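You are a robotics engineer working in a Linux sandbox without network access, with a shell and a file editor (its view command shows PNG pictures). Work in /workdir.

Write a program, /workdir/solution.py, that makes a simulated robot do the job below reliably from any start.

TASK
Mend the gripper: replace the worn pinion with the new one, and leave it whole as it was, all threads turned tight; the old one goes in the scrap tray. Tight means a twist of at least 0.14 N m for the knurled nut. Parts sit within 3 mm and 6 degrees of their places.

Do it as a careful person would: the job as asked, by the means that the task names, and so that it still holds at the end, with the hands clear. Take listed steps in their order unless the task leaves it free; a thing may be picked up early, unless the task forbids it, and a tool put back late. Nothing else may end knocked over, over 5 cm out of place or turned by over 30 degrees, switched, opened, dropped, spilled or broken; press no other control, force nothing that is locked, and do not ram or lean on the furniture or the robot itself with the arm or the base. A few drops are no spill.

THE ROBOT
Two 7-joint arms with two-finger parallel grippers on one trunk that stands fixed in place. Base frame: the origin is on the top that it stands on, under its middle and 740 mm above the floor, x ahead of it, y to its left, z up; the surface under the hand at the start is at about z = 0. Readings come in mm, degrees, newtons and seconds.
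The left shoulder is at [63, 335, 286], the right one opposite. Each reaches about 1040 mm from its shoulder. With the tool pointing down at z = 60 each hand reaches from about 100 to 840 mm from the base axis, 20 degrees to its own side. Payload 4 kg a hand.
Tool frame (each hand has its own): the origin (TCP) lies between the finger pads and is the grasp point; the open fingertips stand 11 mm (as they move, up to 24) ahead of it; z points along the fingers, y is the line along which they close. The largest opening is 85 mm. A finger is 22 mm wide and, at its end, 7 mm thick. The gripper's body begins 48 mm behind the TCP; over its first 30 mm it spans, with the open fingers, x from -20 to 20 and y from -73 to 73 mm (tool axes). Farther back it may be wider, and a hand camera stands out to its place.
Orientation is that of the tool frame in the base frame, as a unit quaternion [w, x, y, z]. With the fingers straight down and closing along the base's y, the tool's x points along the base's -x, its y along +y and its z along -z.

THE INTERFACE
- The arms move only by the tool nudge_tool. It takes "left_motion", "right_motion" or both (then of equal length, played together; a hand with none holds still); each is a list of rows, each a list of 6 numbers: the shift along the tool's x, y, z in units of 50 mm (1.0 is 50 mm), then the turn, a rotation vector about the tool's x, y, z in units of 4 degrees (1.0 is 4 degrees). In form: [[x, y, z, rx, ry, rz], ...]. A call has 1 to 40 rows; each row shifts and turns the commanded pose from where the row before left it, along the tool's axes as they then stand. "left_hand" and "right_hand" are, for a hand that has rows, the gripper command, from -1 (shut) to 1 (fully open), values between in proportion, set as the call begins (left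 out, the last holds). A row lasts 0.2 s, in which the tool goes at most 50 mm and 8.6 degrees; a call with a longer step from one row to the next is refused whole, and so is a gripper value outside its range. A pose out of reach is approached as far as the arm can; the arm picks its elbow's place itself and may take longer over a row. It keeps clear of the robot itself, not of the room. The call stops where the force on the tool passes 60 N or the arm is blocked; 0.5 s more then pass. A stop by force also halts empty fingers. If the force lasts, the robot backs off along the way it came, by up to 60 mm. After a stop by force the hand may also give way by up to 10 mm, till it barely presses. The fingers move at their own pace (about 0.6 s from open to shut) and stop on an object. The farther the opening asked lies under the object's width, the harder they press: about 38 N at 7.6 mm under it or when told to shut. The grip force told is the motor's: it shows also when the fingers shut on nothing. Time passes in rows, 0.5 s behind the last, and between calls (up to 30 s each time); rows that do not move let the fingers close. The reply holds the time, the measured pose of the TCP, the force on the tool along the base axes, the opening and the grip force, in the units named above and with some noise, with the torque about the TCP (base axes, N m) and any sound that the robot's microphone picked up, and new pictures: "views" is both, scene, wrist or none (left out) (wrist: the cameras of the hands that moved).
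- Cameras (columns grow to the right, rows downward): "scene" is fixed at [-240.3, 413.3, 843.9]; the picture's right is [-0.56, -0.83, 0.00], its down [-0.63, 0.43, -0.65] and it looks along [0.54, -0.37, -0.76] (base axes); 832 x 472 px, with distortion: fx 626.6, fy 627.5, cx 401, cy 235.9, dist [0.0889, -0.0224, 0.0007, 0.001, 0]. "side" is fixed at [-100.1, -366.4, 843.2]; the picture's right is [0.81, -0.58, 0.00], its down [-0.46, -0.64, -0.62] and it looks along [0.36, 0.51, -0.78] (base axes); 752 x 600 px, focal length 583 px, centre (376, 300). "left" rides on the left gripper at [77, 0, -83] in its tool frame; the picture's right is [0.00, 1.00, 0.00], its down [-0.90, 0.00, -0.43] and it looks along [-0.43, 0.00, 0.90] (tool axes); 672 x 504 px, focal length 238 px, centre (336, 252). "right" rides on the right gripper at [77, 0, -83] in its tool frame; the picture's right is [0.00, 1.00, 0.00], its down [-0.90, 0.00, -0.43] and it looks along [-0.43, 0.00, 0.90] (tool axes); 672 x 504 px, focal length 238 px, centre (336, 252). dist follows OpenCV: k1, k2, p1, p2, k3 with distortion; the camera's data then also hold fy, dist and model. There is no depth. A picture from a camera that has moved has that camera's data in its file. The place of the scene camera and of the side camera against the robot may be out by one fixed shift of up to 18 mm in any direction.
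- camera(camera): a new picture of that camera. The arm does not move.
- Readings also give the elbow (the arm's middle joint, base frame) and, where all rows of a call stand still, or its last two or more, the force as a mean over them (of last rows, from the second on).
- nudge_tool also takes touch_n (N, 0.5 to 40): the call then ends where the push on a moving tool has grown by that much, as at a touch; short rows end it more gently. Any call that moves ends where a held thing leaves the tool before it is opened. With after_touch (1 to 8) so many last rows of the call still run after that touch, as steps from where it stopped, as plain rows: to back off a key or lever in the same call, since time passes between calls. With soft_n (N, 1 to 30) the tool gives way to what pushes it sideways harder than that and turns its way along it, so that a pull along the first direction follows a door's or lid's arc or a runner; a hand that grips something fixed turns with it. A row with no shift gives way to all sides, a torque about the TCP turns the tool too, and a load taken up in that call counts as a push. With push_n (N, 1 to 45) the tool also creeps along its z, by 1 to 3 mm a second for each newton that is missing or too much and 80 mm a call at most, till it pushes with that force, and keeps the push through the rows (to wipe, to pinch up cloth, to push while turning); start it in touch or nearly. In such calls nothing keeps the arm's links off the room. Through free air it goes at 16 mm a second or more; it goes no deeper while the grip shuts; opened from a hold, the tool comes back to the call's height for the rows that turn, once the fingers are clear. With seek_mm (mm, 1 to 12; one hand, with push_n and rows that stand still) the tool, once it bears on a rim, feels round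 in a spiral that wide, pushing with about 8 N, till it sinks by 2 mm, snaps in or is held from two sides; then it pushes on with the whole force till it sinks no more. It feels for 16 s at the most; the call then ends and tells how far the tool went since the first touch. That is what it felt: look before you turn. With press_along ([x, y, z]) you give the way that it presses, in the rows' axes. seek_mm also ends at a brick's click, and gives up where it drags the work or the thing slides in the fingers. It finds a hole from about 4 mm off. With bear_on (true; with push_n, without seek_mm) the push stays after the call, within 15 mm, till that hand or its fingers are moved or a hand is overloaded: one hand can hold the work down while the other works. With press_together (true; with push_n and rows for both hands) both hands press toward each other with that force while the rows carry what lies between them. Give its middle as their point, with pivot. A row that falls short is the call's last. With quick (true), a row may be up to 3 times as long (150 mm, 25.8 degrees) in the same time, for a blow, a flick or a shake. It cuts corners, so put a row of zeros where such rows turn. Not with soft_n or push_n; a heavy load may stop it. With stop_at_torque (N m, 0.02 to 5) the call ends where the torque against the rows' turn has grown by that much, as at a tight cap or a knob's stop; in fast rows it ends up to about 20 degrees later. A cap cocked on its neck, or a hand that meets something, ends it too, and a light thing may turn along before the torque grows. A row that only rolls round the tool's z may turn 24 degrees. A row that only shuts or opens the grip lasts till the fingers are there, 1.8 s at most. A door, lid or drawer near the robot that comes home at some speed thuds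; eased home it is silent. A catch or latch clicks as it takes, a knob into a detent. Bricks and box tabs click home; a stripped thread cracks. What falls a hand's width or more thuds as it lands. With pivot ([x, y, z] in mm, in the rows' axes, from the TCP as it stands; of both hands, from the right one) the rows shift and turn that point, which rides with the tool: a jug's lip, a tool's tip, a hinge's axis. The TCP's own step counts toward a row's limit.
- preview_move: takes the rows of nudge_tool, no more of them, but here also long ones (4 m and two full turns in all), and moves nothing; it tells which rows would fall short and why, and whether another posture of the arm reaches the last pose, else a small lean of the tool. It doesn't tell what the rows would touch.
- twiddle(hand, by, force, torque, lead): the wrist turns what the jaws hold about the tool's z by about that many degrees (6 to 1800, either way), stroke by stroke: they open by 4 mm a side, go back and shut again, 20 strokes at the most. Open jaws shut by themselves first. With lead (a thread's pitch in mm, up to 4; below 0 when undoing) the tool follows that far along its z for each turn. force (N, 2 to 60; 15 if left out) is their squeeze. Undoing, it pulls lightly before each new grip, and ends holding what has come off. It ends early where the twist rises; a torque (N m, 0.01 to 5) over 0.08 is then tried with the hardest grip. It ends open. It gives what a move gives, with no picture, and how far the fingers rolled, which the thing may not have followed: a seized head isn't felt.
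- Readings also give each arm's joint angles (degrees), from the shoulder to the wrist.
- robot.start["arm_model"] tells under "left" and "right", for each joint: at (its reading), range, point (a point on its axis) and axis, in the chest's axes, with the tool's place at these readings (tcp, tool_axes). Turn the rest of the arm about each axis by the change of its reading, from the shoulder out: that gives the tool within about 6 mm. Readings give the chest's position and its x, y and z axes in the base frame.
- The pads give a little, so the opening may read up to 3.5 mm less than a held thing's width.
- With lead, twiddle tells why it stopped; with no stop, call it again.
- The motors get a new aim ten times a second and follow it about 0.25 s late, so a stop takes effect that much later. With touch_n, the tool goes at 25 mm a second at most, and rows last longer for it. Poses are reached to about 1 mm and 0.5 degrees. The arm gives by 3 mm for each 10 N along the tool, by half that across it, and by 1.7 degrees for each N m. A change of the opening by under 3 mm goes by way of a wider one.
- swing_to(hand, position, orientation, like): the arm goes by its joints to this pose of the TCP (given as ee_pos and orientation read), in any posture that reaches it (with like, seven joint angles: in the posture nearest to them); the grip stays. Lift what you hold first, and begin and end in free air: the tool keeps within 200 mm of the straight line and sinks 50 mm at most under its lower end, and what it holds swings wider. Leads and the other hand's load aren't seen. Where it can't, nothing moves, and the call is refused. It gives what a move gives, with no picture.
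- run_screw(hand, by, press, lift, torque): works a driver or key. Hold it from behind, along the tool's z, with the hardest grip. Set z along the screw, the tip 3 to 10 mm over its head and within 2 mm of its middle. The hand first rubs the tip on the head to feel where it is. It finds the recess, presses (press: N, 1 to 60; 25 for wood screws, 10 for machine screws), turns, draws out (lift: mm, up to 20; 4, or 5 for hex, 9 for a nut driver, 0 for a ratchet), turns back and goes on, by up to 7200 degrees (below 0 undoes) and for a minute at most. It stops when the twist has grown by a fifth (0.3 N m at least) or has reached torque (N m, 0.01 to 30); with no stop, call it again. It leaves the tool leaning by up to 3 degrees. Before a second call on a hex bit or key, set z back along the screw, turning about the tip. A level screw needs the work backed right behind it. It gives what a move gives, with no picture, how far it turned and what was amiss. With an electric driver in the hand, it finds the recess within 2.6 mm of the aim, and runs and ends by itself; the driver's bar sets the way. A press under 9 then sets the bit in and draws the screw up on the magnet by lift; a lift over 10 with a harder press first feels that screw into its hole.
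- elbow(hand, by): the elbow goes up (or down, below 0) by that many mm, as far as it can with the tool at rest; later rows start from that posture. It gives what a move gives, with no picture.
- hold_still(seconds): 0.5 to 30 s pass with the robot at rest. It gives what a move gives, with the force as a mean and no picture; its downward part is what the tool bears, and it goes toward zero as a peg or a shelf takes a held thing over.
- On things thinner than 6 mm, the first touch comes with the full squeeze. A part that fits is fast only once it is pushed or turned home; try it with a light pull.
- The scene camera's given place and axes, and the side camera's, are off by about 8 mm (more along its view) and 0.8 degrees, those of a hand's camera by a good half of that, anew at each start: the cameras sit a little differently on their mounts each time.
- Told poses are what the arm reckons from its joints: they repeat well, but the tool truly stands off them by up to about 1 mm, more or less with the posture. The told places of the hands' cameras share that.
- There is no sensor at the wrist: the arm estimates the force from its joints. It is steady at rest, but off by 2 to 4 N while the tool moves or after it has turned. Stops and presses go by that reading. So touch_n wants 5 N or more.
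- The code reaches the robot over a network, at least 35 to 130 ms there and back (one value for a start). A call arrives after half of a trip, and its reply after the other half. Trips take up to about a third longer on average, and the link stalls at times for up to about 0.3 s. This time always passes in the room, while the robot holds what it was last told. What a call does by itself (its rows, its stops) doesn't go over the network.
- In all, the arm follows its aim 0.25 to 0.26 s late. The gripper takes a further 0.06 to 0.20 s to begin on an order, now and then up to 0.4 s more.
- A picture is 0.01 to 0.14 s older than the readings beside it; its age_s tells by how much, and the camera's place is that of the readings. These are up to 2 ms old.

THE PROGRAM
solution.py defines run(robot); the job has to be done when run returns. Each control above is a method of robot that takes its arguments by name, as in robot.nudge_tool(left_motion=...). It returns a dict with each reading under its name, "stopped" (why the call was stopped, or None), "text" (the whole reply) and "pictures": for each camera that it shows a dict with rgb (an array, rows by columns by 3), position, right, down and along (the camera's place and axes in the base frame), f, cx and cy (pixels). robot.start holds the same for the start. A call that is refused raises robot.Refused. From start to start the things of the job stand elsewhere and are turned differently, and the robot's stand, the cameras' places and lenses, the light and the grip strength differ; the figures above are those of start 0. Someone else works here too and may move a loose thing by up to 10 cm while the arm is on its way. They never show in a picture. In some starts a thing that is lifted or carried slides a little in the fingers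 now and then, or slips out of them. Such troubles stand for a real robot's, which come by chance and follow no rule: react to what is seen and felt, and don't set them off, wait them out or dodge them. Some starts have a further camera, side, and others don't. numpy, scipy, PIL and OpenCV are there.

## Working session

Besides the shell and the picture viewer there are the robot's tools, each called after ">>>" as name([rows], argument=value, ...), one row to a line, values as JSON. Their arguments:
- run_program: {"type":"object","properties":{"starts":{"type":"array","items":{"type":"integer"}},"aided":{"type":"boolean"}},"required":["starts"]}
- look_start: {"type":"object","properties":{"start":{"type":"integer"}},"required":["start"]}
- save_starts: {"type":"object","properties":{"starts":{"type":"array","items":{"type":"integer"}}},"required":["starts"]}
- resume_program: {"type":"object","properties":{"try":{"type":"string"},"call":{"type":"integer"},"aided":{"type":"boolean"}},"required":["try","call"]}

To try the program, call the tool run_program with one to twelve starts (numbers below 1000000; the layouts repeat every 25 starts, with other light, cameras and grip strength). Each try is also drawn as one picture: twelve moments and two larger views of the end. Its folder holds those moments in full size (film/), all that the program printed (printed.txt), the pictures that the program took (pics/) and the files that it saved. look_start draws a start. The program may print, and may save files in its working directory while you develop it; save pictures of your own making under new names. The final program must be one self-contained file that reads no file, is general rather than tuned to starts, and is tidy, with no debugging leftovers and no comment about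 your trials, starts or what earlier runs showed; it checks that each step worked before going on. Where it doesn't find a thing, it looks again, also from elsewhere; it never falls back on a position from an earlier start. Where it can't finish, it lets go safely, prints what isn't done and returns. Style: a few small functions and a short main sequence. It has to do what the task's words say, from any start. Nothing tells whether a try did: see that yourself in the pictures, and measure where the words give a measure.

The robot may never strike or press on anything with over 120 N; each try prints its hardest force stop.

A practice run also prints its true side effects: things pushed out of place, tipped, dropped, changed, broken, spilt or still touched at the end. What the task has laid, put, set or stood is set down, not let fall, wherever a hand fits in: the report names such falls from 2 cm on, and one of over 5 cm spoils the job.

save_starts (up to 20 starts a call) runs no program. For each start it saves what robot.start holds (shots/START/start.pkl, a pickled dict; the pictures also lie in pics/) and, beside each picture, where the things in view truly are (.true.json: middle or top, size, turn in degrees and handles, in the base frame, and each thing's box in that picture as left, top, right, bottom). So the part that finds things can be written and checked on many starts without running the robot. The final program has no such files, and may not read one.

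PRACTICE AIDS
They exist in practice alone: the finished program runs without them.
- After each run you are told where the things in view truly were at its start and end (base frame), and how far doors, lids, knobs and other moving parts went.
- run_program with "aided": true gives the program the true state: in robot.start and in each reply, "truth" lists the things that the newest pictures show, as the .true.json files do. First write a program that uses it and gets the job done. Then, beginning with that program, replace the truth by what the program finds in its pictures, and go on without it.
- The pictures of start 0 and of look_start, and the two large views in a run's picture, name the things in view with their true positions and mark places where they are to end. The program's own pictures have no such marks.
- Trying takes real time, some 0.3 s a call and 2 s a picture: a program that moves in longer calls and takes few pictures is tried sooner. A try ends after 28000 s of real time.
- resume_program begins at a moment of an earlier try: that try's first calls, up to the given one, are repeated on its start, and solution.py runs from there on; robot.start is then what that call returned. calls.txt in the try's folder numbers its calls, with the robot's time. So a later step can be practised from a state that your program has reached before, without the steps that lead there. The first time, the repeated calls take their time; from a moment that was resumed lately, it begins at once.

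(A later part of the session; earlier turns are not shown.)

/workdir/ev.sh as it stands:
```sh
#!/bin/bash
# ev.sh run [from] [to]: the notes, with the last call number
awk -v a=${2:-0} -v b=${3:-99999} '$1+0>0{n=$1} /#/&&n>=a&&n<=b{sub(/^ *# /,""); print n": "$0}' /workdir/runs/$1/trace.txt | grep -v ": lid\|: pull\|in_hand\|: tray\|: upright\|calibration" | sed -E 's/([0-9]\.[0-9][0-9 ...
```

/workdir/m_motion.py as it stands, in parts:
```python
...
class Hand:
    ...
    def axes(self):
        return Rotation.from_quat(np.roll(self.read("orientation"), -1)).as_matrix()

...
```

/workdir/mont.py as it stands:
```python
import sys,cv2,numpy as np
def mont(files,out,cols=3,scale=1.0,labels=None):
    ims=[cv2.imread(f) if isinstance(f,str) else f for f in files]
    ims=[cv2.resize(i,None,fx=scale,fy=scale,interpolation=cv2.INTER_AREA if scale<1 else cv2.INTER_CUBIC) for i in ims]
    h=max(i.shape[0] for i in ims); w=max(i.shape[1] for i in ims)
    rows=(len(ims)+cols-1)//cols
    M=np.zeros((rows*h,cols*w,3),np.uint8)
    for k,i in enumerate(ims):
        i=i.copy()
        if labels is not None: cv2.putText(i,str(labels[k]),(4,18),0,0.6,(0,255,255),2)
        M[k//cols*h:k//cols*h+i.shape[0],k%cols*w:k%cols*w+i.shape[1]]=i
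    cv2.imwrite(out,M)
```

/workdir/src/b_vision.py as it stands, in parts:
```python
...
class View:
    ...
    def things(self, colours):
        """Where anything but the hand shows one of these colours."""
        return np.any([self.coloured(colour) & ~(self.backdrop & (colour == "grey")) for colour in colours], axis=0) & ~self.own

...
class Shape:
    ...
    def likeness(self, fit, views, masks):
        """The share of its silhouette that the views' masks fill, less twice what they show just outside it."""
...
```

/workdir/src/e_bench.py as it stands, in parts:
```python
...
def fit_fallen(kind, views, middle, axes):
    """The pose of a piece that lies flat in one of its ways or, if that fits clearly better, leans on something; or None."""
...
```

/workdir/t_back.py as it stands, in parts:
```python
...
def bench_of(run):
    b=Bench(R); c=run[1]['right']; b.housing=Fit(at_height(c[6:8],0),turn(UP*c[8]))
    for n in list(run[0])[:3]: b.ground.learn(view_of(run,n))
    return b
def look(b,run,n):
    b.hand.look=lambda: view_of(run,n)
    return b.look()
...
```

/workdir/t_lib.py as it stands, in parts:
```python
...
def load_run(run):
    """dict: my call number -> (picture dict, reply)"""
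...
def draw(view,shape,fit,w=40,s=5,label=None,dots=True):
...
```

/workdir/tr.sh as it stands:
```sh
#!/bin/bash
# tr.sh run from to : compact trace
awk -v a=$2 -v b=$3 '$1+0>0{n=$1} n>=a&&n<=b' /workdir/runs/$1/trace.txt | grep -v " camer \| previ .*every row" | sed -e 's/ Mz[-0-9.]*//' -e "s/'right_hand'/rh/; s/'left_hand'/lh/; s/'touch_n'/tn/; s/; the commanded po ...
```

>>> run_program(starts=[110,112,113,114,115,116,117,118,119,120,121,122], aided=true)

```text
start 110: the program ran to its end; ended at 834 s after 426 calls; force stops 0; side effects: none; picture: runs/024_start110/film.png
truly, at the start (base frame, mm): gripper housing middle [211.0, 74.0, 34.0], turned -108.0 degrees; finger rack middle [202.0, 66.0, 52.0], turned -108.0 degrees; finger rack middle [221.0, 81.0, 52.0], turned 72.0 degrees; pinion middle [116.0, 221.0, 11.0], turned -149.0 degrees; bearing bridge middle [211.0, 74.0, 61.0], turned -108.0 degrees; knurled nut middle [176.0, 85.0, 73.0], turned -108.0 degrees; knurled nut middle [247.0, 63.0, 73.0], turned -108.0 degrees; worn pinion middle [211.0, 74.0, 37.0], turned -108.0 degrees; scrap tray top [200.0, -170.0, 4.0], turned 90.0 degrees; leaflet middle [448.0, 11.0, 133.0], turned -103.0 degrees; spares dish middle [200.0, 320.0, 8.0], turned -90.0 degrees; scrap tray middle [200.0, -170.0, 8.0], turned -90.0 degrees
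truly, at the end (base frame, mm): gripper housing middle [212.0, 74.0, 34.0], turned -108.0 degrees; finger rack middle [202.0, 66.0, 52.0], turned -107.0 degrees; finger rack middle [221.0, 82.0, 52.0], turned 73.0 degrees; pinion middle [212.0, 74.0, 37.0], turned -163.0 degrees; bearing bridge middle [212.0, 74.0, 61.0], turned -108.0 degrees; knurled nut middle [176.0, 85.0, 73.0], turned 163.0 degrees; knurled nut middle [247.0, 63.0, 73.0], turned 154.0 degrees; worn pinion middle [214.0, -156.0, 15.0], turned -111.0 degrees; scrap tray top [200.0, -170.0, 4.0], turned 90.0 degrees; spares dish middle [200.0, 320.0, 8.0], turned -90.0 degrees
real 971 sim 834.2 calls 426 MB 212

start 112: the program ran to its end; ended at 800 s after 411 calls; force stops 0; side effects: none; picture: runs/024_start112/film.png
truly, at the start (base frame, mm): gripper housing middle [166.0, 21.0, 34.0], turned -60.0 degrees; finger rack middle [166.0, 9.0, 52.0], turned -60.0 degrees; finger rack middle [167.0, 33.0, 52.0], turned 120.0 degrees; pinion middle [130.0, 185.0, 15.0], turned 16.0 degrees; bearing bridge middle [166.0, 21.0, 61.0], turned -60.0 degrees; knurled nut middle [134.0, 2.0, 73.0], turned -60.0 degrees; knurled nut middle [199.0, 39.0, 73.0], turned -60.0 degrees; worn pinion middle [166.0, 21.0, 37.0], turned -60.0 degrees; scrap tray top [200.0, -270.0, 4.0], turned 90.0 degrees; leaflet middle [425.0, -24.0, 133.0], turned -81.0 degrees; scrap tray middle [200.0, -270.0, 8.0], turned -90.0 degrees; spares dish middle [153.0, 226.0, 8.0], turned -90.0 degrees
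truly, at the end (base frame, mm): gripper housing middle [166.0, 20.0, 34.0], turned -60.0 degrees; finger rack middle [164.0, 9.0, 52.0], turned -60.0 degrees; finger rack middle [168.0, 31.0, 52.0], turned 120.0 degrees; pinion middle [166.0, 21.0, 37.0], turned 23.0 degrees; bearing bridge middle [166.0, 21.0, 61.0], turned -61.0 degrees; knurled nut middle [134.0, 2.0, 73.0], turned -149.0 degrees; knurled nut middle [198.0, 38.0, 73.0], turned -163.0 degrees; worn pinion middle [218.0, -266.0, 15.0], turned -142.0 degrees; scrap tray top [200.0, -270.0, 4.0], turned 90.0 degrees; scrap tray middle [200.0, -270.0, 8.0], turned -90.0 degrees
real 965 sim 800.4 calls 411 MB 212

start 113: the program ran to its end; ended at 804 s after 433 calls; force stops 0; side effects: none; picture: runs/024_start113/film.png
truly, at the start (base frame, mm): gripper housing middle [202.0, 81.0, 34.0], turned -98.0 degrees; finger rack middle [194.0, 72.0, 52.0], turned -98.0 degrees; finger rack middle [210.0, 90.0, 52.0], turned 82.0 degrees; pinion middle [65.0, 60.0, 11.0], turned 6.0 degrees; bearing bridge middle [202.0, 81.0, 61.0], turned -98.0 degrees; knurled nut middle [166.0, 86.0, 73.0], turned -98.0 degrees; knurled nut middle [239.0, 76.0, 73.0], turned -98.0 degrees; worn pinion middle [202.0, 81.0, 37.0], turned -98.0 degrees; scrap tray top [200.0, -170.0, 4.0], turned 90.0 degrees; leaflet middle [454.0, 86.0, 133.0], turned -98.0 degrees; spares dish middle [200.0, 320.0, 8.0], turned -90.0 degrees; scrap tray middle [200.0, -170.0, 8.0], turned -90.0 degrees
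truly, at the end (base frame, mm): gripper housing middle [202.0, 81.0, 34.0], turned -98.0 degrees; finger rack middle [194.0, 73.0, 52.0], turned -98.0 degrees; finger rack middle [210.0, 88.0, 52.0], turned 82.0 degrees; pinion middle [202.0, 81.0, 37.0], turned -45.0 degrees; bearing bridge middle [203.0, 81.0, 61.0], turned -98.0 degrees; knurled nut middle [166.0, 86.0, 73.0], turned 152.0 degrees; knurled nut middle [239.0, 76.0, 73.0], turned 160.0 degrees; worn pinion middle [214.0, -158.0, 15.0], turned -112.0 degrees; scrap tray top [200.0, -170.0, 4.0], turned 90.0 degrees; spares dish middle [200.0, 320.0, 8.0], turned -90.0 degrees
real 959 sim 804.1 calls 433 MB 212

start 114: the program ran to its end; ended at 813 s after 431 calls; force stops 0; side effects: none; picture: runs/024_start114/film.png
truly, at the start (base frame, mm): gripper housing middle [188.0, 32.0, 34.0], turned -85.0 degrees; finger rack middle [182.0, 22.0, 52.0], turned -85.0 degrees; finger rack middle [193.0, 43.0, 52.0], turned 95.0 degrees; pinion middle [72.0, 129.0, 11.0], turned -49.0 degrees; bearing bridge middle [187.0, 32.0, 61.0], turned -85.0 degrees; knurled nut middle [151.0, 29.0, 73.0], turned -85.0 degrees; knurled nut middle [224.0, 36.0, 73.0], turned -85.0 degrees; worn pinion middle [187.0, 32.0, 37.0], turned -85.0 degrees; scrap tray top [200.0, -170.0, 4.0], turned 90.0 degrees; leaflet middle [428.0, 109.0, 133.0], turned -96.0 degrees; scrap tray middle [200.0, -170.0, 8.0], turned -90.0 degrees; spares dish middle [200.0, 320.0, 8.0], turned -90.0 degrees
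truly, at the end (base frame, mm): gripper housing middle [188.0, 32.0, 34.0], turned -85.0 degrees; finger rack middle [182.0, 22.0, 52.0], turned -85.0 degrees; finger rack middle [194.0, 42.0, 52.0], turned 95.0 degrees; pinion middle [187.0, 32.0, 37.0], turned -85.0 degrees; bearing bridge middle [188.0, 33.0, 61.0], turned -85.0 degrees; knurled nut middle [151.0, 29.0, 73.0], turned 178.0 degrees; knurled nut middle [224.0, 35.0, 73.0], turned 174.0 degrees; worn pinion middle [213.0, -156.0, 15.0], turned -111.0 degrees; scrap tray top [200.0, -170.0, 4.0], turned 90.0 degrees; spares dish middle [200.0, 320.0, 8.0], turned -90.0 degrees
real 964 sim 813.4 calls 431 MB 212

start 115: the program ran to its end; ended at 805 s after 408 calls; force stops 0; side effects: none; picture: runs/024_start115/film.png
truly, at the start (base frame, mm): gripper housing middle [136.0, 39.0, 34.0], turned -103.0 degrees; finger rack middle [127.0, 31.0, 52.0], turned -103.0 degrees; finger rack middle [144.0, 47.0, 52.0], turned 77.0 degrees; pinion middle [295.0, 101.0, 11.0], turned -74.0 degrees; bearing bridge middle [136.0, 39.0, 61.0], turned -103.0 degrees; knurled nut middle [100.0, 47.0, 73.0], turned -103.0 degrees; knurled nut middle [172.0, 31.0, 73.0], turned -103.0 degrees; worn pinion middle [136.0, 39.0, 37.0], turned -103.0 degrees; scrap tray top [200.0, -170.0, 4.0], turned 90.0 degrees; leaflet middle [465.0, 31.0, 133.0], turned -92.0 degrees; scrap tray middle [200.0, -170.0, 8.0], turned -90.0 degrees; spares dish middle [200.0, 320.0, 8.0], turned -90.0 degrees
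truly, at the end (base frame, mm): gripper housing middle [136.0, 39.0, 34.0], turned -103.0 degrees; finger rack middle [128.0, 30.0, 52.0], turned -103.0 degrees; finger rack middle [145.0, 47.0, 52.0], turned 77.0 degrees; pinion middle [137.0, 39.0, 37.0], turned -42.0 degrees; bearing bridge middle [136.0, 39.0, 61.0], turned -102.0 degrees; knurled nut middle [100.0, 47.0, 73.0], turned -146.0 degrees; knurled nut middle [172.0, 31.0, 73.0], turned 144.0 degrees; worn pinion middle [213.0, -159.0, 15.0], turned -158.0 degrees; scrap tray top [200.0, -170.0, 4.0], turned 90.0 degrees; spares dish middle [200.0, 320.0, 8.0], turned -90.0 degrees
real 994 sim 805.4 calls 408 MB 212

start 116: the program ran to its end; ended at 820 s after 430 calls; force stops 0; side effects: none; picture: runs/024_start116/film.png
truly, at the start (base frame, mm): gripper housing middle [190.0, 61.0, 34.0], turned -99.0 degrees; finger rack middle [182.0, 53.0, 52.0], turned -99.0 degrees; finger rack middle [198.0, 70.0, 52.0], turned 81.0 degrees; pinion middle [324.0, 412.0, 11.0], turned 106.0 degrees; bearing bridge middle [190.0, 62.0, 61.0], turned -99.0 degrees; knurled nut middle [154.0, 67.0, 73.0], turned -99.0 degrees; knurled nut middle [227.0, 56.0, 73.0], turned -99.0 degrees; worn pinion middle [190.0, 62.0, 37.0], turned -99.0 degrees; scrap tray top [200.0, -170.0, 4.0], turned 90.0 degrees; leaflet middle [414.0, 122.0, 133.0], turned -97.0 degrees; scrap tray middle [200.0, -170.0, 8.0], turned -90.0 degrees; spares dish middle [200.0, 320.0, 8.0], turned -90.0 degrees
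truly, at the end (base frame, mm): gripper housing middle [190.0, 61.0, 34.0], turned -99.0 degrees; finger rack middle [182.0, 52.0, 52.0], turned -99.0 degrees; finger rack middle [198.0, 70.0, 52.0], turned 81.0 degrees; pinion middle [190.0, 61.0, 37.0], turned 81.0 degrees; bearing bridge middle [191.0, 62.0, 61.0], turned -98.0 degrees; knurled nut middle [154.0, 67.0, 73.0], turned 163.0 degrees; knurled nut middle [227.0, 56.0, 73.0], turned 162.0 degrees; worn pinion middle [213.0, -156.0, 15.0], turned -112.0 degrees; scrap tray top [200.0, -170.0, 4.0], turned 90.0 degrees; spares dish middle [200.0, 320.0, 8.0], turned -90.0 degrees; leaflet middle [414.0, 122.0, 133.0], turned -97.0 degrees
real 984 sim 820.3 calls 430 MB 212

start 117: the program ran to its end; ended at 789 s after 413 calls; force stops 0; side effects: none; picture: runs/024_start117/film.png
truly, at the start (base frame, mm): gripper housing middle [206.0, 100.0, 34.0], turned -74.0 degrees; finger rack middle [202.0, 88.0, 52.0], turned -74.0 degrees; finger rack middle [209.0, 111.0, 52.0], turned 106.0 degrees; pinion middle [69.0, 103.0, 11.0], turned 67.0 degrees; bearing bridge middle [206.0, 100.0, 61.0], turned -74.0 degrees; knurled nut middle [170.0, 90.0, 73.0], turned -74.0 degrees; knurled nut middle [241.0, 110.0, 73.0], turned -74.0 degrees; worn pinion middle [206.0, 100.0, 37.0], turned -74.0 degrees; scrap tray top [200.0, -170.0, 4.0], turned 90.0 degrees; leaflet middle [450.0, 149.0, 133.0], turned -86.0 degrees; scrap tray middle [200.0, -170.0, 8.0], turned -90.0 degrees; spares dish middle [200.0, 320.0, 8.0], turned -90.0 degrees
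truly, at the end (base frame, mm): gripper housing middle [206.0, 100.0, 34.0], turned -74.0 degrees; finger rack middle [202.0, 89.0, 52.0], turned -74.0 degrees; finger rack middle [210.0, 110.0, 52.0], turned 105.0 degrees; pinion middle [206.0, 100.0, 37.0], turned 68.0 degrees; bearing bridge middle [206.0, 100.0, 61.0], turned -75.0 degrees; knurled nut middle [170.0, 90.0, 73.0], turned 180.0 degrees; knurled nut middle [241.0, 110.0, 73.0], turned -177.0 degrees; worn pinion middle [212.0, -157.0, 15.0], turned -111.0 degrees; scrap tray top [200.0, -170.0, 4.0], turned 90.0 degrees; spares dish middle [200.0, 320.0, 8.0], turned -90.0 degrees; leaflet middle [450.0, 149.0, 133.0], turned -86.0 degrees
real 955 sim 788.5 calls 413 MB 212

start 118: the program ran to its end; ended at 858 s after 464 calls; force stops 0; side effects: none; picture: runs/024_start118/film.png
truly, at the start (base frame, mm): gripper housing middle [165.0, 85.0, 34.0], turned -64.0 degrees; finger rack middle [163.0, 74.0, 52.0], turned -64.0 degrees; finger rack middle [166.0, 97.0, 52.0], turned 116.0 degrees; pinion middle [320.0, 418.0, 11.0], turned 36.0 degrees; bearing bridge middle [165.0, 85.0, 61.0], turned -64.0 degrees; knurled nut middle [132.0, 69.0, 73.0], turned -64.0 degrees; knurled nut middle [198.0, 102.0, 73.0], turned -64.0 degrees; worn pinion middle [165.0, 85.0, 37.0], turned -64.0 degrees; scrap tray top [200.0, -170.0, 4.0], turned 90.0 degrees; leaflet middle [385.0, 53.0, 133.0], turned -95.0 degrees; scrap tray middle [200.0, -170.0, 8.0], turned -90.0 degrees; spares dish middle [200.0, 320.0, 8.0], turned -90.0 degrees
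truly, at the end (base frame, mm): gripper housing middle [165.0, 85.0, 34.0], turned -64.0 degrees; finger rack middle [164.0, 74.0, 52.0], turned -64.0 degrees; finger rack middle [167.0, 97.0, 52.0], turned 116.0 degrees; pinion middle [166.0, 85.0, 37.0], turned 57.0 degrees; bearing bridge middle [166.0, 86.0, 61.0], turned -63.0 degrees; knurled nut middle [132.0, 69.0, 73.0], turned -145.0 degrees; knurled nut middle [198.0, 102.0, 73.0], turned -162.0 degrees; worn pinion middle [213.0, -156.0, 15.0], turned -97.0 degrees; scrap tray top [200.0, -170.0, 4.0], turned 90.0 degrees; spares dish middle [200.0, 320.0, 8.0], turned -90.0 degrees
The bearing: the right hand did not get where it was sent.
real 1044 sim 858.5 calls 464 MB 213

start 119: the program ran to its end; ended at 861 s after 457 calls; force stops 0; side effects: none; picture: runs/024_start119/film.png
truly, at the start (base frame, mm): gripper housing middle [135.0, 70.0, 34.0], turned -96.0 degrees; finger rack middle [127.0, 61.0, 52.0], turned -96.0 degrees; finger rack middle [142.0, 80.0, 52.0], turned 84.0 degrees; pinion middle [252.0, 95.0, 11.0], turned 50.0 degrees; bearing bridge middle [135.0, 70.0, 61.0], turned -96.0 degrees; knurled nut middle [98.0, 74.0, 73.0], turned -96.0 degrees; knurled nut middle [172.0, 67.0, 73.0], turned -96.0 degrees; worn pinion middle [135.0, 70.0, 37.0], turned -96.0 degrees; scrap tray top [200.0, -170.0, 4.0], turned 90.0 degrees; leaflet middle [444.0, 155.0, 133.0], turned -80.0 degrees; scrap tray middle [200.0, -170.0, 8.0], turned -90.0 degrees; spares dish middle [200.0, 320.0, 8.0], turned -90.0 degrees
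truly, at the end (base frame, mm): gripper housing middle [135.0, 70.0, 34.0], turned -96.0 degrees; finger rack middle [127.0, 62.0, 52.0], turned -95.0 degrees; finger rack middle [143.0, 79.0, 52.0], turned 84.0 degrees; pinion middle [135.0, 71.0, 37.0], turned 79.0 degrees; bearing bridge middle [135.0, 71.0, 61.0], turned -96.0 degrees; knurled nut middle [98.0, 74.0, 73.0], turned -171.0 degrees; knurled nut middle [172.0, 67.0, 73.0], turned 169.0 degrees; worn pinion middle [213.0, -157.0, 15.0], turned -113.0 degrees; scrap tray top [200.0, -170.0, 4.0], turned 90.0 degrees; spares dish middle [200.0, 320.0, 8.0], turned -90.0 degrees; leaflet middle [444.0, 155.0, 133.0], turned -80.0 degrees
The new pinion: it slipped out of the fingers.
real 985 sim 861.1 calls 457 MB 212

start 120: the program ran to its end; ended at 940 s after 526 calls; force stops 0; side effects: none; picture: runs/024_start120/film.png
truly, at the start (base frame, mm): gripper housing middle [210.0, 37.0, 34.0], turned -104.0 degrees; finger rack middle [201.0, 29.0, 52.0], turned -104.0 degrees; finger rack middle [218.0, 45.0, 52.0], turned 76.0 degrees; pinion middle [73.0, 236.0, 11.0], turned 144.0 degrees; bearing bridge middle [210.0, 37.0, 61.0], turned -104.0 degrees; knurled nut middle [174.0, 46.0, 73.0], turned -104.0 degrees; knurled nut middle [246.0, 28.0, 73.0], turned -104.0 degrees; worn pinion middle [210.0, 37.0, 37.0], turned -104.0 degrees; scrap tray top [200.0, -170.0, 4.0], turned 90.0 degrees; leaflet middle [447.0, 83.0, 133.0], turned -97.0 degrees; scrap tray middle [200.0, -170.0, 8.0], turned -90.0 degrees; spares dish middle [200.0, 320.0, 8.0], turned -90.0 degrees
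truly, at the end (base frame, mm): gripper housing middle [210.0, 37.0, 34.0], turned -104.0 degrees; finger rack middle [201.0, 31.0, 52.0], turned -104.0 degrees; finger rack middle [218.0, 43.0, 52.0], turned 76.0 degrees; pinion middle [210.0, 37.0, 37.0], turned -141.0 degrees; ball bearing middle [214.0, 239.0, 10.0], turned 79.0 degrees; bearing bridge middle [245.0, -58.0, 19.0], turned -102.0 degrees; knurled nut middle [122.0, 133.0, 15.0], turned -179.0 degrees; knurled nut middle [246.0, 168.0, 15.0], turned -161.0 degrees; worn pinion middle [214.0, -158.0, 15.0], turned -113.0 degrees; scrap tray top [200.0, -170.0, 4.0], turned 90.0 degrees; spares dish middle [200.0, 320.0, 8.0], turned -90.0 degrees
The bridge: it slipped out of the fingers.
The bearing: it slipped out of the fingers.
Stopped, because the bearing was not found. Not done: fit in the bearing, fit in the bridge, screw on the first nut, screw on the second nut.
real 1230 sim 939.5 calls 526 MB 212

start 121: the program ran to its end; ended at 779 s after 406 calls; force stops 0; side effects: none; picture: runs/024_start121/film.png
truly, at the start (base frame, mm): gripper housing middle [174.0, 123.0, 34.0], turned -73.0 degrees; finger rack middle [170.0, 112.0, 52.0], turned -73.0 degrees; finger rack middle [177.0, 135.0, 52.0], turned 107.0 degrees; pinion middle [290.0, 203.0, 11.0], turned -98.0 degrees; bearing bridge middle [174.0, 123.0, 61.0], turned -73.0 degrees; knurled nut middle [138.0, 112.0, 73.0], turned -73.0 degrees; knurled nut middle [209.0, 134.0, 73.0], turned -73.0 degrees; worn pinion middle [174.0, 123.0, 37.0], turned -73.0 degrees; scrap tray top [200.0, -170.0, 4.0], turned 90.0 degrees; leaflet middle [475.0, 48.0, 133.0], turned -82.0 degrees; scrap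 tray middle [200.0, -170.0, 8.0], turned -90.0 degrees
truly, at the end (base frame, mm): gripper housing middle [174.0, 123.0, 34.0], turned -73.0 degrees; finger rack middle [171.0, 112.0, 52.0], turned -73.0 degrees; finger rack middle [178.0, 134.0, 52.0], turned 108.0 degrees; pinion middle [175.0, 123.0, 37.0], turned -77.0 degrees; bearing bridge middle [175.0, 123.0, 61.0], turned -72.0 degrees; knurled nut middle [139.0, 112.0, 73.0], turned -170.0 degrees; knurled nut middle [209.0, 134.0, 73.0], turned -173.0 degrees; worn pinion middle [214.0, -158.0, 15.0], turned -111.0 degrees; scrap tray top [200.0, -170.0, 4.0], turned 90.0 degrees; spares dish middle [200.0, 320.0, 8.0], turned -90.0 degrees
real 902 sim 779.0 calls 406 MB 212

start 122: the program ran to its end; ended at 839 s after 417 calls; force stops 0; side effects: none; picture: runs/024_start122/film.png
truly, at the start (base frame, mm): gripper housing middle [156.0, 58.0, 34.0], turned -71.0 degrees; finger rack middle [153.0, 47.0, 52.0], turned -71.0 degrees; finger rack middle [159.0, 70.0, 52.0], turned 109.0 degrees; pinion middle [189.0, 204.0, 11.0], turned -140.0 degrees; bearing bridge middle [156.0, 58.0, 61.0], turned -71.0 degrees; knurled nut middle [121.0, 46.0, 73.0], turned -71.0 degrees; knurled nut middle [191.0, 70.0, 73.0], turned -71.0 degrees; worn pinion middle [156.0, 58.0, 37.0], turned -71.0 degrees; scrap tray top [200.0, -170.0, 4.0], turned 90.0 degrees; leaflet middle [413.0, 200.0, 133.0], turned -85.0 degrees; scrap tray middle [200.0, -170.0, 8.0], turned -90.0 degrees; spares dish middle [200.0, 320.0, 8.0], turned -90.0 degrees
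truly, at the end (base frame, mm): gripper housing middle [156.0, 58.0, 34.0], turned -71.0 degrees; finger rack middle [152.0, 48.0, 52.0], turned -71.0 degrees; finger rack middle [160.0, 68.0, 52.0], turned 109.0 degrees; pinion middle [156.0, 58.0, 37.0], turned -109.0 degrees; bearing bridge middle [156.0, 58.0, 61.0], turned -71.0 degrees; knurled nut middle [121.0, 46.0, 73.0], turned -177.0 degrees; knurled nut middle [191.0, 70.0, 73.0], turned -173.0 degrees; worn pinion middle [214.0, -157.0, 15.0], turned -112.0 degrees; scrap tray top [200.0, -170.0, 4.0], turned 90.0 degrees; leaflet middle [413.0, 200.0, 133.0], turned -85.0 degrees; spares dish middle [200.0, 320.0, 8.0], turned -90.0 degrees
real 998 sim 839.0 calls 417 MB 212
```

```bash
cd /workdir; ./ev.sh 024_start120 130 | head -60; echo; ./ev.sh 024_start118 | grep -B3 -A4 MISHAP
```

```text
161: set_down second nut [246.0,168.0,0.0] 0.6
164: seen_at second nut [246.0,168.0,30.0] [0.24,0.38,0.0] 0.51 TRUE [246.0,168.0,15.0] yaw -161.0 tilt 0
174: MISHAP bridge it slipped out of the fingers
183: locate bridge [294.28,-155.5,18.0] [294.28,-155.5,18.0] -26.03 0.0 None TRUE [245.0,-58.0,19.0] yaw -103.0 tilt 15
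183: guess bridge [244.81,-57.21,12.6] 81.52
191: blob [242.31,-57.21,10.5] 0.66
195: fallen [245.27,-57.14,27.28] [0.0,0.0,1.0] 0.38 0.79
195: fallen [246.7,-59.13,27.18] [0.17,-0.17,0.97] 0.69 1.15
195: locate bridge [244.81,-57.21,18.0] [246.7,-59.13,27.18] -10.49 13.82 0.69 TRUE [245.0,-58.0,19.0] yaw -103.0 tilt 15
207: set_down bearing [182.0,182.0,0.0] 0.0
210: seen_at bearing [182.0,182.0,7.0] [-0.07,0.45,0.0] 0.45 TRUE [182.0,182.0,4.0] yaw -75.0 tilt 0
225: set_down worn pinion [213.81,-158.26,4.0] -0.02
228: seen_at worn pinion [213.81,-158.26,26.0] [0.17,0.65,0.0] 0.66 TRUE [214.0,-158.0,15.0] yaw -113.0 tilt 0
232: in_tray [-13.18,12.09,7.0]
242: locate new pinion [73.52,235.95,22.0] [73.5,235.83,22.45] -5.38 0.0 0.6 TRUE [73.0,236.0,11.0] yaw 144.0 tilt 0
256: set_down new pinion [288.0,218.0,0.0] 0.1
259: seen_at new pinion [288.0,218.0,22.0] [0.44,0.97,0.0] 0.56 TRUE [288.0,219.0,11.0] yaw -119.0 tilt 0
268: locate new pinion [288.0,218.0,22.0] [288.52,218.72,21.82] 90.03 0.0 0.57 TRUE [288.0,219.0,11.0] yaw -119.0 tilt 0
280: slide_on new pinion [209.65,36.74,61.4,-133.54,0.0,0.0] 9.8
287: seen_at new pinion [209.75,36.85,48.0] [0.45,0.02,0.0] 0.36 TRUE [210.0,37.0,37.0] yaw -141.0 tilt 0
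295: locate bearing [182.0,182.0,7.0] [181.77,182.23,6.31] 14.89 0.0 0.45 TRUE [182.0,182.0,4.0] yaw -75.0 tilt 0
304: MISHAP bearing it slipped out of the fingers
313: locate bearing [204.89,64.4,28.6] [204.89,64.4,28.6] -8.16 0.0 None TRUE [214.0,239.0,10.0] yaw 79.0 tilt 90
313: guess bearing [112.16,107.07,4.9] 40.83
329: blob [114.66,117.07,3.0] 0.57
333: fallen [118.07,127.84,12.44] [0.0,0.0,1.0] 0.18 0.19
333: fallen [119.9,131.88,16.85] [0.46,0.73,0.51] 0.26 0.35
333: locate bearing [112.16,107.07,7.0] [112.16,107.07,7.0] 65.56 0.0 None TRUE [214.0,239.0,10.0] yaw 79.0 tilt 90
333: guess bearing [184.1,178.95,4.9] 46.57
341: locate bearing [184.1,178.95,7.0] [184.1,178.95,7.0] 42.64 0.0 None TRUE [214.0,239.0,10.0] yaw 79.0 tilt 90
341: guess bearing [272.13,170.16,4.9] 50.13
357: locate bearing [272.13,170.16,7.0] [272.13,170.16,7.0] 3.99 0.0 None TRUE [214.0,239.0,10.0] yaw 79.0 tilt 90
357: guess bearing [245.54,187.46,4.9] 51.84
369: blob [233.04,177.46,3.0] 0.20
373: fallen [233.91,178.36,1.87] [0.02,-1.0,0.0] 0.16 0.06
373: fallen [236.69,170.55,0.66] [0.67,-0.69,0.26] 0.2 0.28
373: locate bearing [245.54,187.46,7.0] [245.54,187.46,7.0] 81.76 0.0 None TRUE [214.0,239.0,10.0] yaw 79.0 tilt 90
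373: guess bearing [100.4,148.08,4.9] 53.55
389: locate bearing [100.4,148.08,7.0] [100.4,148.08,7.0] -15.14 0.0 None TRUE [214.0,239.0,10.0] yaw 79.0 tilt 90
389: guess bearing [207.75,257.81,4.9] 106.54
397: blob [215.25,245.31,10.5] 0.60
401: fallen [218.07,239.19,10.54] [0.98,-0.2,0.0] 0.36 0.43
401: fallen [211.21,240.42,10.47] [-0.98,0.17,-0.01] 0.35 0.42
401: locate bearing [207.75,257.81,7.0] [207.75,257.81,7.0] 1.96 0.0 None TRUE [214.0,239.0,10.0] yaw 79.0 tilt 90
408: guess bearing [149.55,-390.85,4.9] 125.83
415: locate bearing [149.55,-390.85,7.0] [149.55,-390.85,7.0] -0.39 0.0 None 
419: guess bearing [425.81,319.03,4.9] 117.5
426: locate bearing [425.81,319.03,7.0] [425.81,319.03,7.0] 1.01 0.0 None TRUE [214.0,239.0,10.0] yaw 79.0 tilt 90
426: guess bearing [120.97,-391.56,4.9] 121.67
426: locate bearing [120.97,-391.56,7.0] [120.97,-391.56,7.0] -2.69 0.0 None TRUE [214.0,239.0,10.0] yaw 79.0 tilt 90
434: guess bearing [171.05,-391.79,4.9] 149.16
441: locate bearing [171.05,-391.79,7.0] [171.05,-391.79,7.0] -0.46 0.0 None 
450: guess bearing [173.47,256.12,4.9] 158.0
458: blob [178.47,256.12,10.5] 0.28
463: fallen [181.47,253.23,14.13] [-0.07,-1.0,0.0] 0.29 0.28
463: fallen [180.86,254.21,15.78] [-0.06,-0.98,-0.2] 0.47 0.43
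463: locate bearing [173.47,256.12,7.0] [173.47,256.12,7.0] -0.16 0.0 None TRUE [214.0,239.0,10.0] yaw 79.0 tilt 90
475: guess bearing [360.57,-141.31,4.9] 140.55
484: locate bearing [360.57,-141.31,7.0] [360.57,-141.31,7.0] -40.77 0.0 None TRUE [214.0,239.0,10.0] yaw 79.0 tilt 90
490: guess bearing [339.55,35.81,4.9] 105.06

191: set_down bridge [338.0,-288.0,0.0] -0.2
194: seen_at bridge [338.0,-288.0,18.0] [0.88,0.65,0.0] 0.62 TRUE [339.0,-287.0,9.0] yaw -135.0 tilt 0
207: set_down bearing [128.0,220.0,0.0] 0.0
210: MISHAP bearing the right hand did not get where it was sent
227: locate bearing [128.0,220.0,7.0] [129.13,219.21,6.68] 14.89 0.0 0.43 TRUE [129.0,219.0,4.0] yaw -74.0 tilt 0
243: set_down worn pinion [213.74,-156.8,4.0] -0.71
246: seen_at worn pinion [213.74,-156.8,26.0] [-0.27,0.76,0.0] 0.71 TRUE [213.0,-156.0,15.0] yaw -97.0 tilt 0
250: in_tray [13.93,-12.05,7.0]
```

View /workdir/runs/024_start120/film.png

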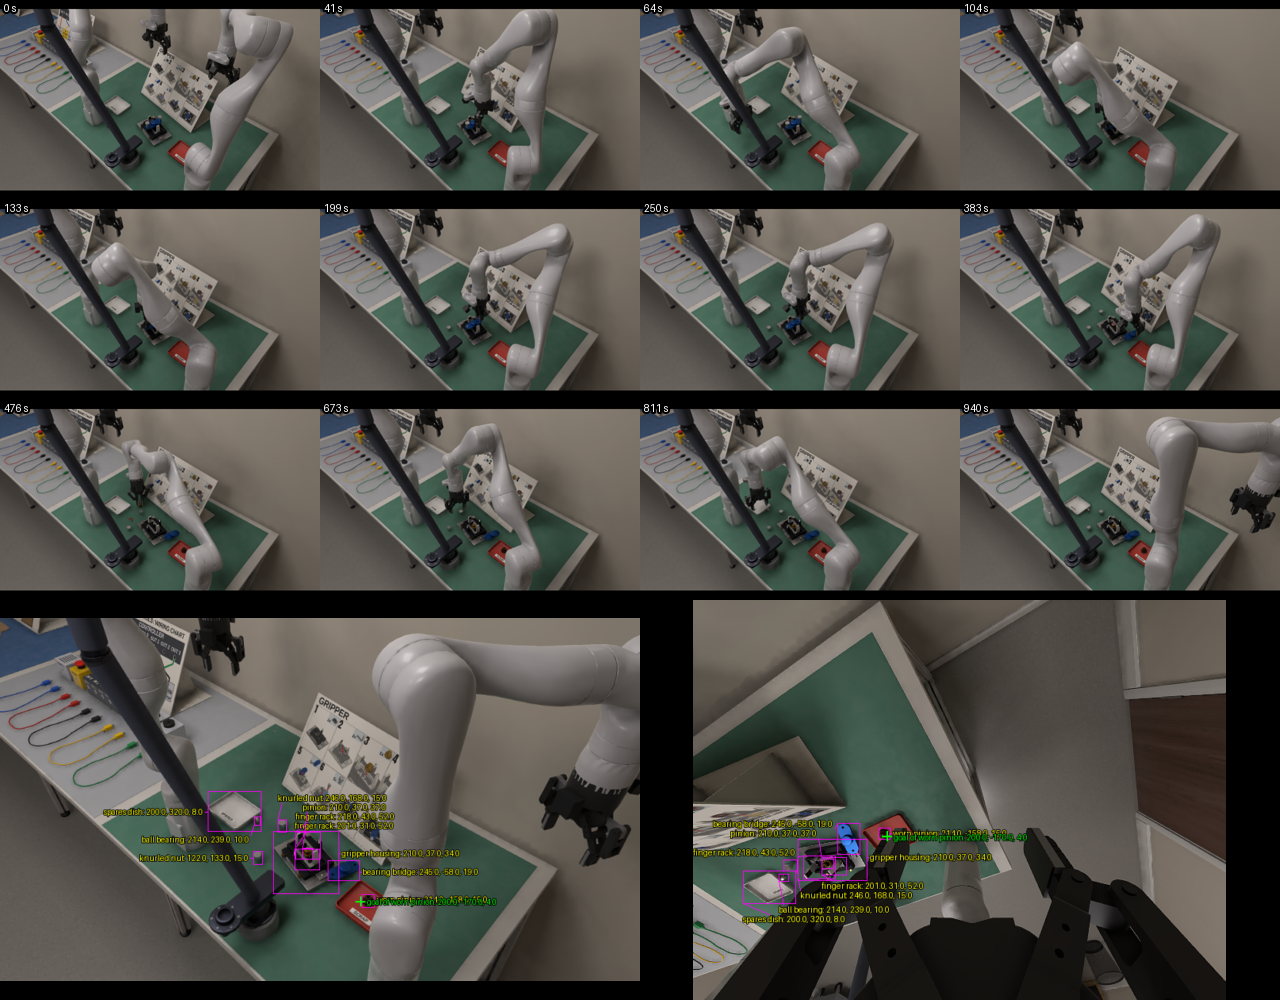

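```bash
cd /workdir && cat t_show.py t_lib.py t_back.py; ./tr.sh 024_start120 389 401 | cut -c1-120; grep -n " camer " runs/024_start120/trace.txt | awk -F'[: ]' '$2>389 && $2<=401 {print $2}'; ./tr.sh 024_start118 205 212
```

```text
"""t_show.py run:call:x,y,z ..."""
from t_lib import *
ims=[]
for a in sys.argv[1:]:
    r,n,p=a.split(':'); v=view_of(load_run(r),int(n)); c=v.project(np.array(eval(p),float))
    im=np.clip(v.rgb*1.6,0,255).astype(np.uint8)[:,:,::-1].copy()
    im[v.own & ~ndimage.binary_erosion(v.own)]=(0,255,255)
    cv2.circle(im,(int(c.real),int(c.imag)),35,(255,0,255),1); cv2.putText(im,a,(4,16),0,0.5,(0,255,255),1)
    ims.append(im)
while len(ims)%2: ims.append(ims[0]*0)
cv2.imwrite('v/m.png',np.vstack([np.hstack(ims[i:i+2]) for i in range(0,len(ims),2)]))
import pickle,time,sys,glob,os,re,json
for _f in ('a_base','b_vision','c_motion','d_parts','e_bench','f_job'): exec(open(f'/workdir/src/{_f}.py').read())
from mont import mont
np.set_printoptions(suppress=True,linewidth=160,precision=2)
def note(*a): pass
def load_run(run):
    """dict: my call number -> (picture dict, reply)"""
    d=f'/workdir/runs/{run}'
    log=pickle.load(open(d+'/log.pkl','rb'))
    fs=[f for f in sorted(glob.glob(d+'/pics/*.png'),key=lambda f:int(os.path.basename(f).split('_')[0])) if not os.path.basename(f).startswith('000')]
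    calls=[(n,r,p) for n,name,k,r,p in log if p]
    fs=fs[len(fs)-len(calls):]
    out={}
    for (n,r,p),f in zip(calls,fs):
        side=list(p)[0]; out[n]=(dict(p[side],file=f,side=side),r)
    mounts={}
    side='right'
    for l in open(d+'/trace.txt'):
        m=re.match(r'\d+ \w+ ([lr])',l)
        if m: side={'l':'left','r':'right'}[m.group(1)]
        if '# calibration' in l: mounts[side]=np.array(json.loads(l[l.index('['):l.index(']')+1]))
    return out,mounts
def view_of(run,n):
    out,mounts=run
    p=dict(out[n][0]); p['rgb']=cv2.imread(p['file'])[:,:,::-1].copy()
    return View(p,mounts.get(p['side'],np.zeros(6))[:6].copy(),out[n][1].get(p['side']+'_finger_gap',70))
def draw(view,shape,fit,w=40,s=5,label=None,dots=True):
    c=view.project(fit.place); u,v=int(c.real),int(c.imag)
    im=cv2.resize(cv2.getRectSubPix(np.clip(view.rgb*1.4,0,255).astype(np.uint8)[:,:,::-1].copy(),(2*w+1,2*w+1),(u,v)),None,fx=s,fy=s,interpolation=cv2.INTER_CUBIC)
    if dots:
        p,t=shape.edges(fit,view.camera()[0])
        for q in view.project(fit.place+p@fit.axes.T):
            cv2.circle(im,(int(round((q.real-u+w+.5)*s-.5)),int(round((q.imag-v+w+.5)*s-.5))),1,(255,0,255),-1)
    if label: cv2.putText(im,str(label),(4,16),0,0.5,(0,255,255),1)
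    return im
from t_lib import *
class R:
    start={'chest position':[0,0,286],'arm_model':{s:{'point':[[60,y*330,-128.3],[63,y*334.5,0]]} for s,y in (('left',1),('right',-1))}}
    for s in ('left','right'): start[s+'_orientation']=[0,0,1,0]; start[s+'_ee_pos']=[300,0,300]
def bench_of(run):
    b=Bench(R); c=run[1]['right']; b.housing=Fit(at_height(c[6:8],0),turn(UP*c[8]))
    for n in list(run[0])[:3]: b.ground.learn(view_of(run,n))
    return b
def look(b,run,n):
    b.hand.look=lambda: view_of(run,n)
    return b.look()
if __name__=='__main__':
    ims=[]
    for r,ns,seated in (('021_start3',(113,116,146,158),1),('021_start14',(270,273),0),('021_start21',(570,573),1)):
        run=load_run(r); b=bench_of(run)
        if seated:
            b.pieces=[Piece('n',NUT,1),Piece('b',BRIDGE)]
            for p in b.pieces: p.fit=seat_of(b,p)
        for n in ns:
            if n not in run[0]: n=min(run[0],key=lambda k:abs(k-n))
            t0=time.time(); v=look(b,run,n); t1=time.time()-t0
            kind=NUT if seated else BEARING
            print(r,n,round(t1,2),[(col[0],round(d),p.place[:2].round().astype(int).tolist()) for col in kind.colours for d,p in b.ground.patches(v,col,0.7*kind.height,kind.area) if d<200])
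            im=np.clip(v.rgb*1.3,0,255); im[v.backdrop]*=0.45; im[v.things(['grey'])]=(255,0,255)
            ims.append(cv2.resize(im.astype(np.uint8)[:,:,::-1],None,fx=0.55,fy=0.55))
    cv2.imwrite('v/m.png',np.vstack([np.hstack(ims[i:i+4]) for i in range(0,8,4)]))
   # locate bearing [100.4, 148.08, 7.0] [100.4, 148.08, 7.0] -15.14 0.0 None TRUE [214.0, 239.0, 10.0] yaw 79.0 tilt 90
   # guess bearing [207.75, 257.81, 4.9] 106.54
392 r6 {rh: 0.65} t695.1 [206.5,257.0,68.4] [-105.0,-0.4,0.1] F[1.0,-0.3,-3.3] g70.5/0.0
396 r9 {rh: 0.65} t698.9 [206.6,257.0,68.7] [135.0,-0.1,0.0] F[0.0,0.6,-0.7] g70.5/0.0
   # upright bearing [215.2, 243.6, 9.78] 0.0 0.13
   # blob [215.25, 245.31, 10.5] 0.6000000238418579
400 r33 {rh: 0.65} t707.9 [214.4,244.6,69.0] [15.1,0.0,-0.1] F[1.7,2.8,-5.3] g70.5/0.0
   # fallen [218.07, 239.19, 10.54] [0.98, -0.2, 0.0] 0.36 0.43
   # fallen [211.21, 240.42, 10.47] [-0.98, 0.17, -0.01] 0.35 0.42
   # locate bearing [207.75, 257.81, 7.0] [207.75, 257.81, 7.0] 1.96 0.0 None TRUE [214.0, 239.0, 10.0] yaw 79.0 tilt 90
393
397
401
205 r15  t373.9 [129.5,218.1,43.7] [-105.1,0.3,-0.0] F[-1.6,-1.0,-1.6] g21.6/32.5
206 r2  t374.9 [128.8,218.8,43.9] [-105.1,0.4,-0.1] F[-1.3,-1.2,-1.3] g21.6/32.3
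207 r12 {tn: 5} t377.9 [129.0,219.1,25.1] [-105.1,0.3,-0.0] F[0.0,0.5,1.1] g21.2/31.8 STOP stopped in row 12 (right hand): the force on the tool changed by as much as was asked; the commanded pose now 
   # set_down bearing [128.0, 220.0, 0.0] 0.0
208 r1 {rh: -0.27} t379.3 [129.1,219.1,25.0] [-105.1,-0.1,-0.2] F[0.2,0.5,0.1] g31.3/0.1
209 r4  t380.5 [129.3,218.8,56.9] [-105.1,-0.1,-0.2] F[1.2,1.0,-0.2] g31.3/0.0
210 r2  t381.2 [129.2,218.8,57.0] [-105.1,-0.1,-0.2] F[1.5,1.5,-0.1] g31.3/0.0
   # MISHAP bearing the right hand did not get where it was sent
211 r1 {rh: -0.03} t382.2 [129.2,218.7,56.9] [-105.1,-0.1,-0.2] F[1.3,1.6,0.2] g41.1/0.1
212 r4  t382.9 [129.2,218.8,56.9] [-105.1,-0.1,-0.2] F[1.3,1.4,0.1] g41.1/0.0
```

```bash
cd /workdir && cat > t_one.py <<'EOF'
"""t_one.py run KIND x,y,z calls... : masks and fallen fit"""
from t_back import *
run=load_run(sys.argv[1]); b=bench_of(run); kind=eval(sys.argv[2]); p=np.array(eval(sys.argv[3]),float)
views=[look(b,run,int(n)) for n in sys.argv[4:]]
kind.proof=-9
fit=fit_fallen(kind,views,p,np.eye(3))
print(fit.place,fit.axes[:,2],fit.match,kind.shape.likeness(fit,views,[v.things(kind.colours) for v in views]))
a=[draw(v,kind.shape,fit,dots=False,s=4) for v in views]
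c=[]
for v in views:
    v.rgb=np.dstack([v.things(['red'])*180,v.things(kind.colours)*100,v.backdrop*100]).astype(np.float32); c.append(draw(v,kind.shape,fit,s=4))
cv2.imwrite('v/m.png',np.vstack([np.hstack(a),np.hstack(c)]))
EOF
python t_one.py 024_start120 BEARING 215,245,10.5 393 397 401
```

```text
[218.03 239.02  10.59] [ 0.98 -0.2   0.  ] 0.3603275038024473 0.12664278
```

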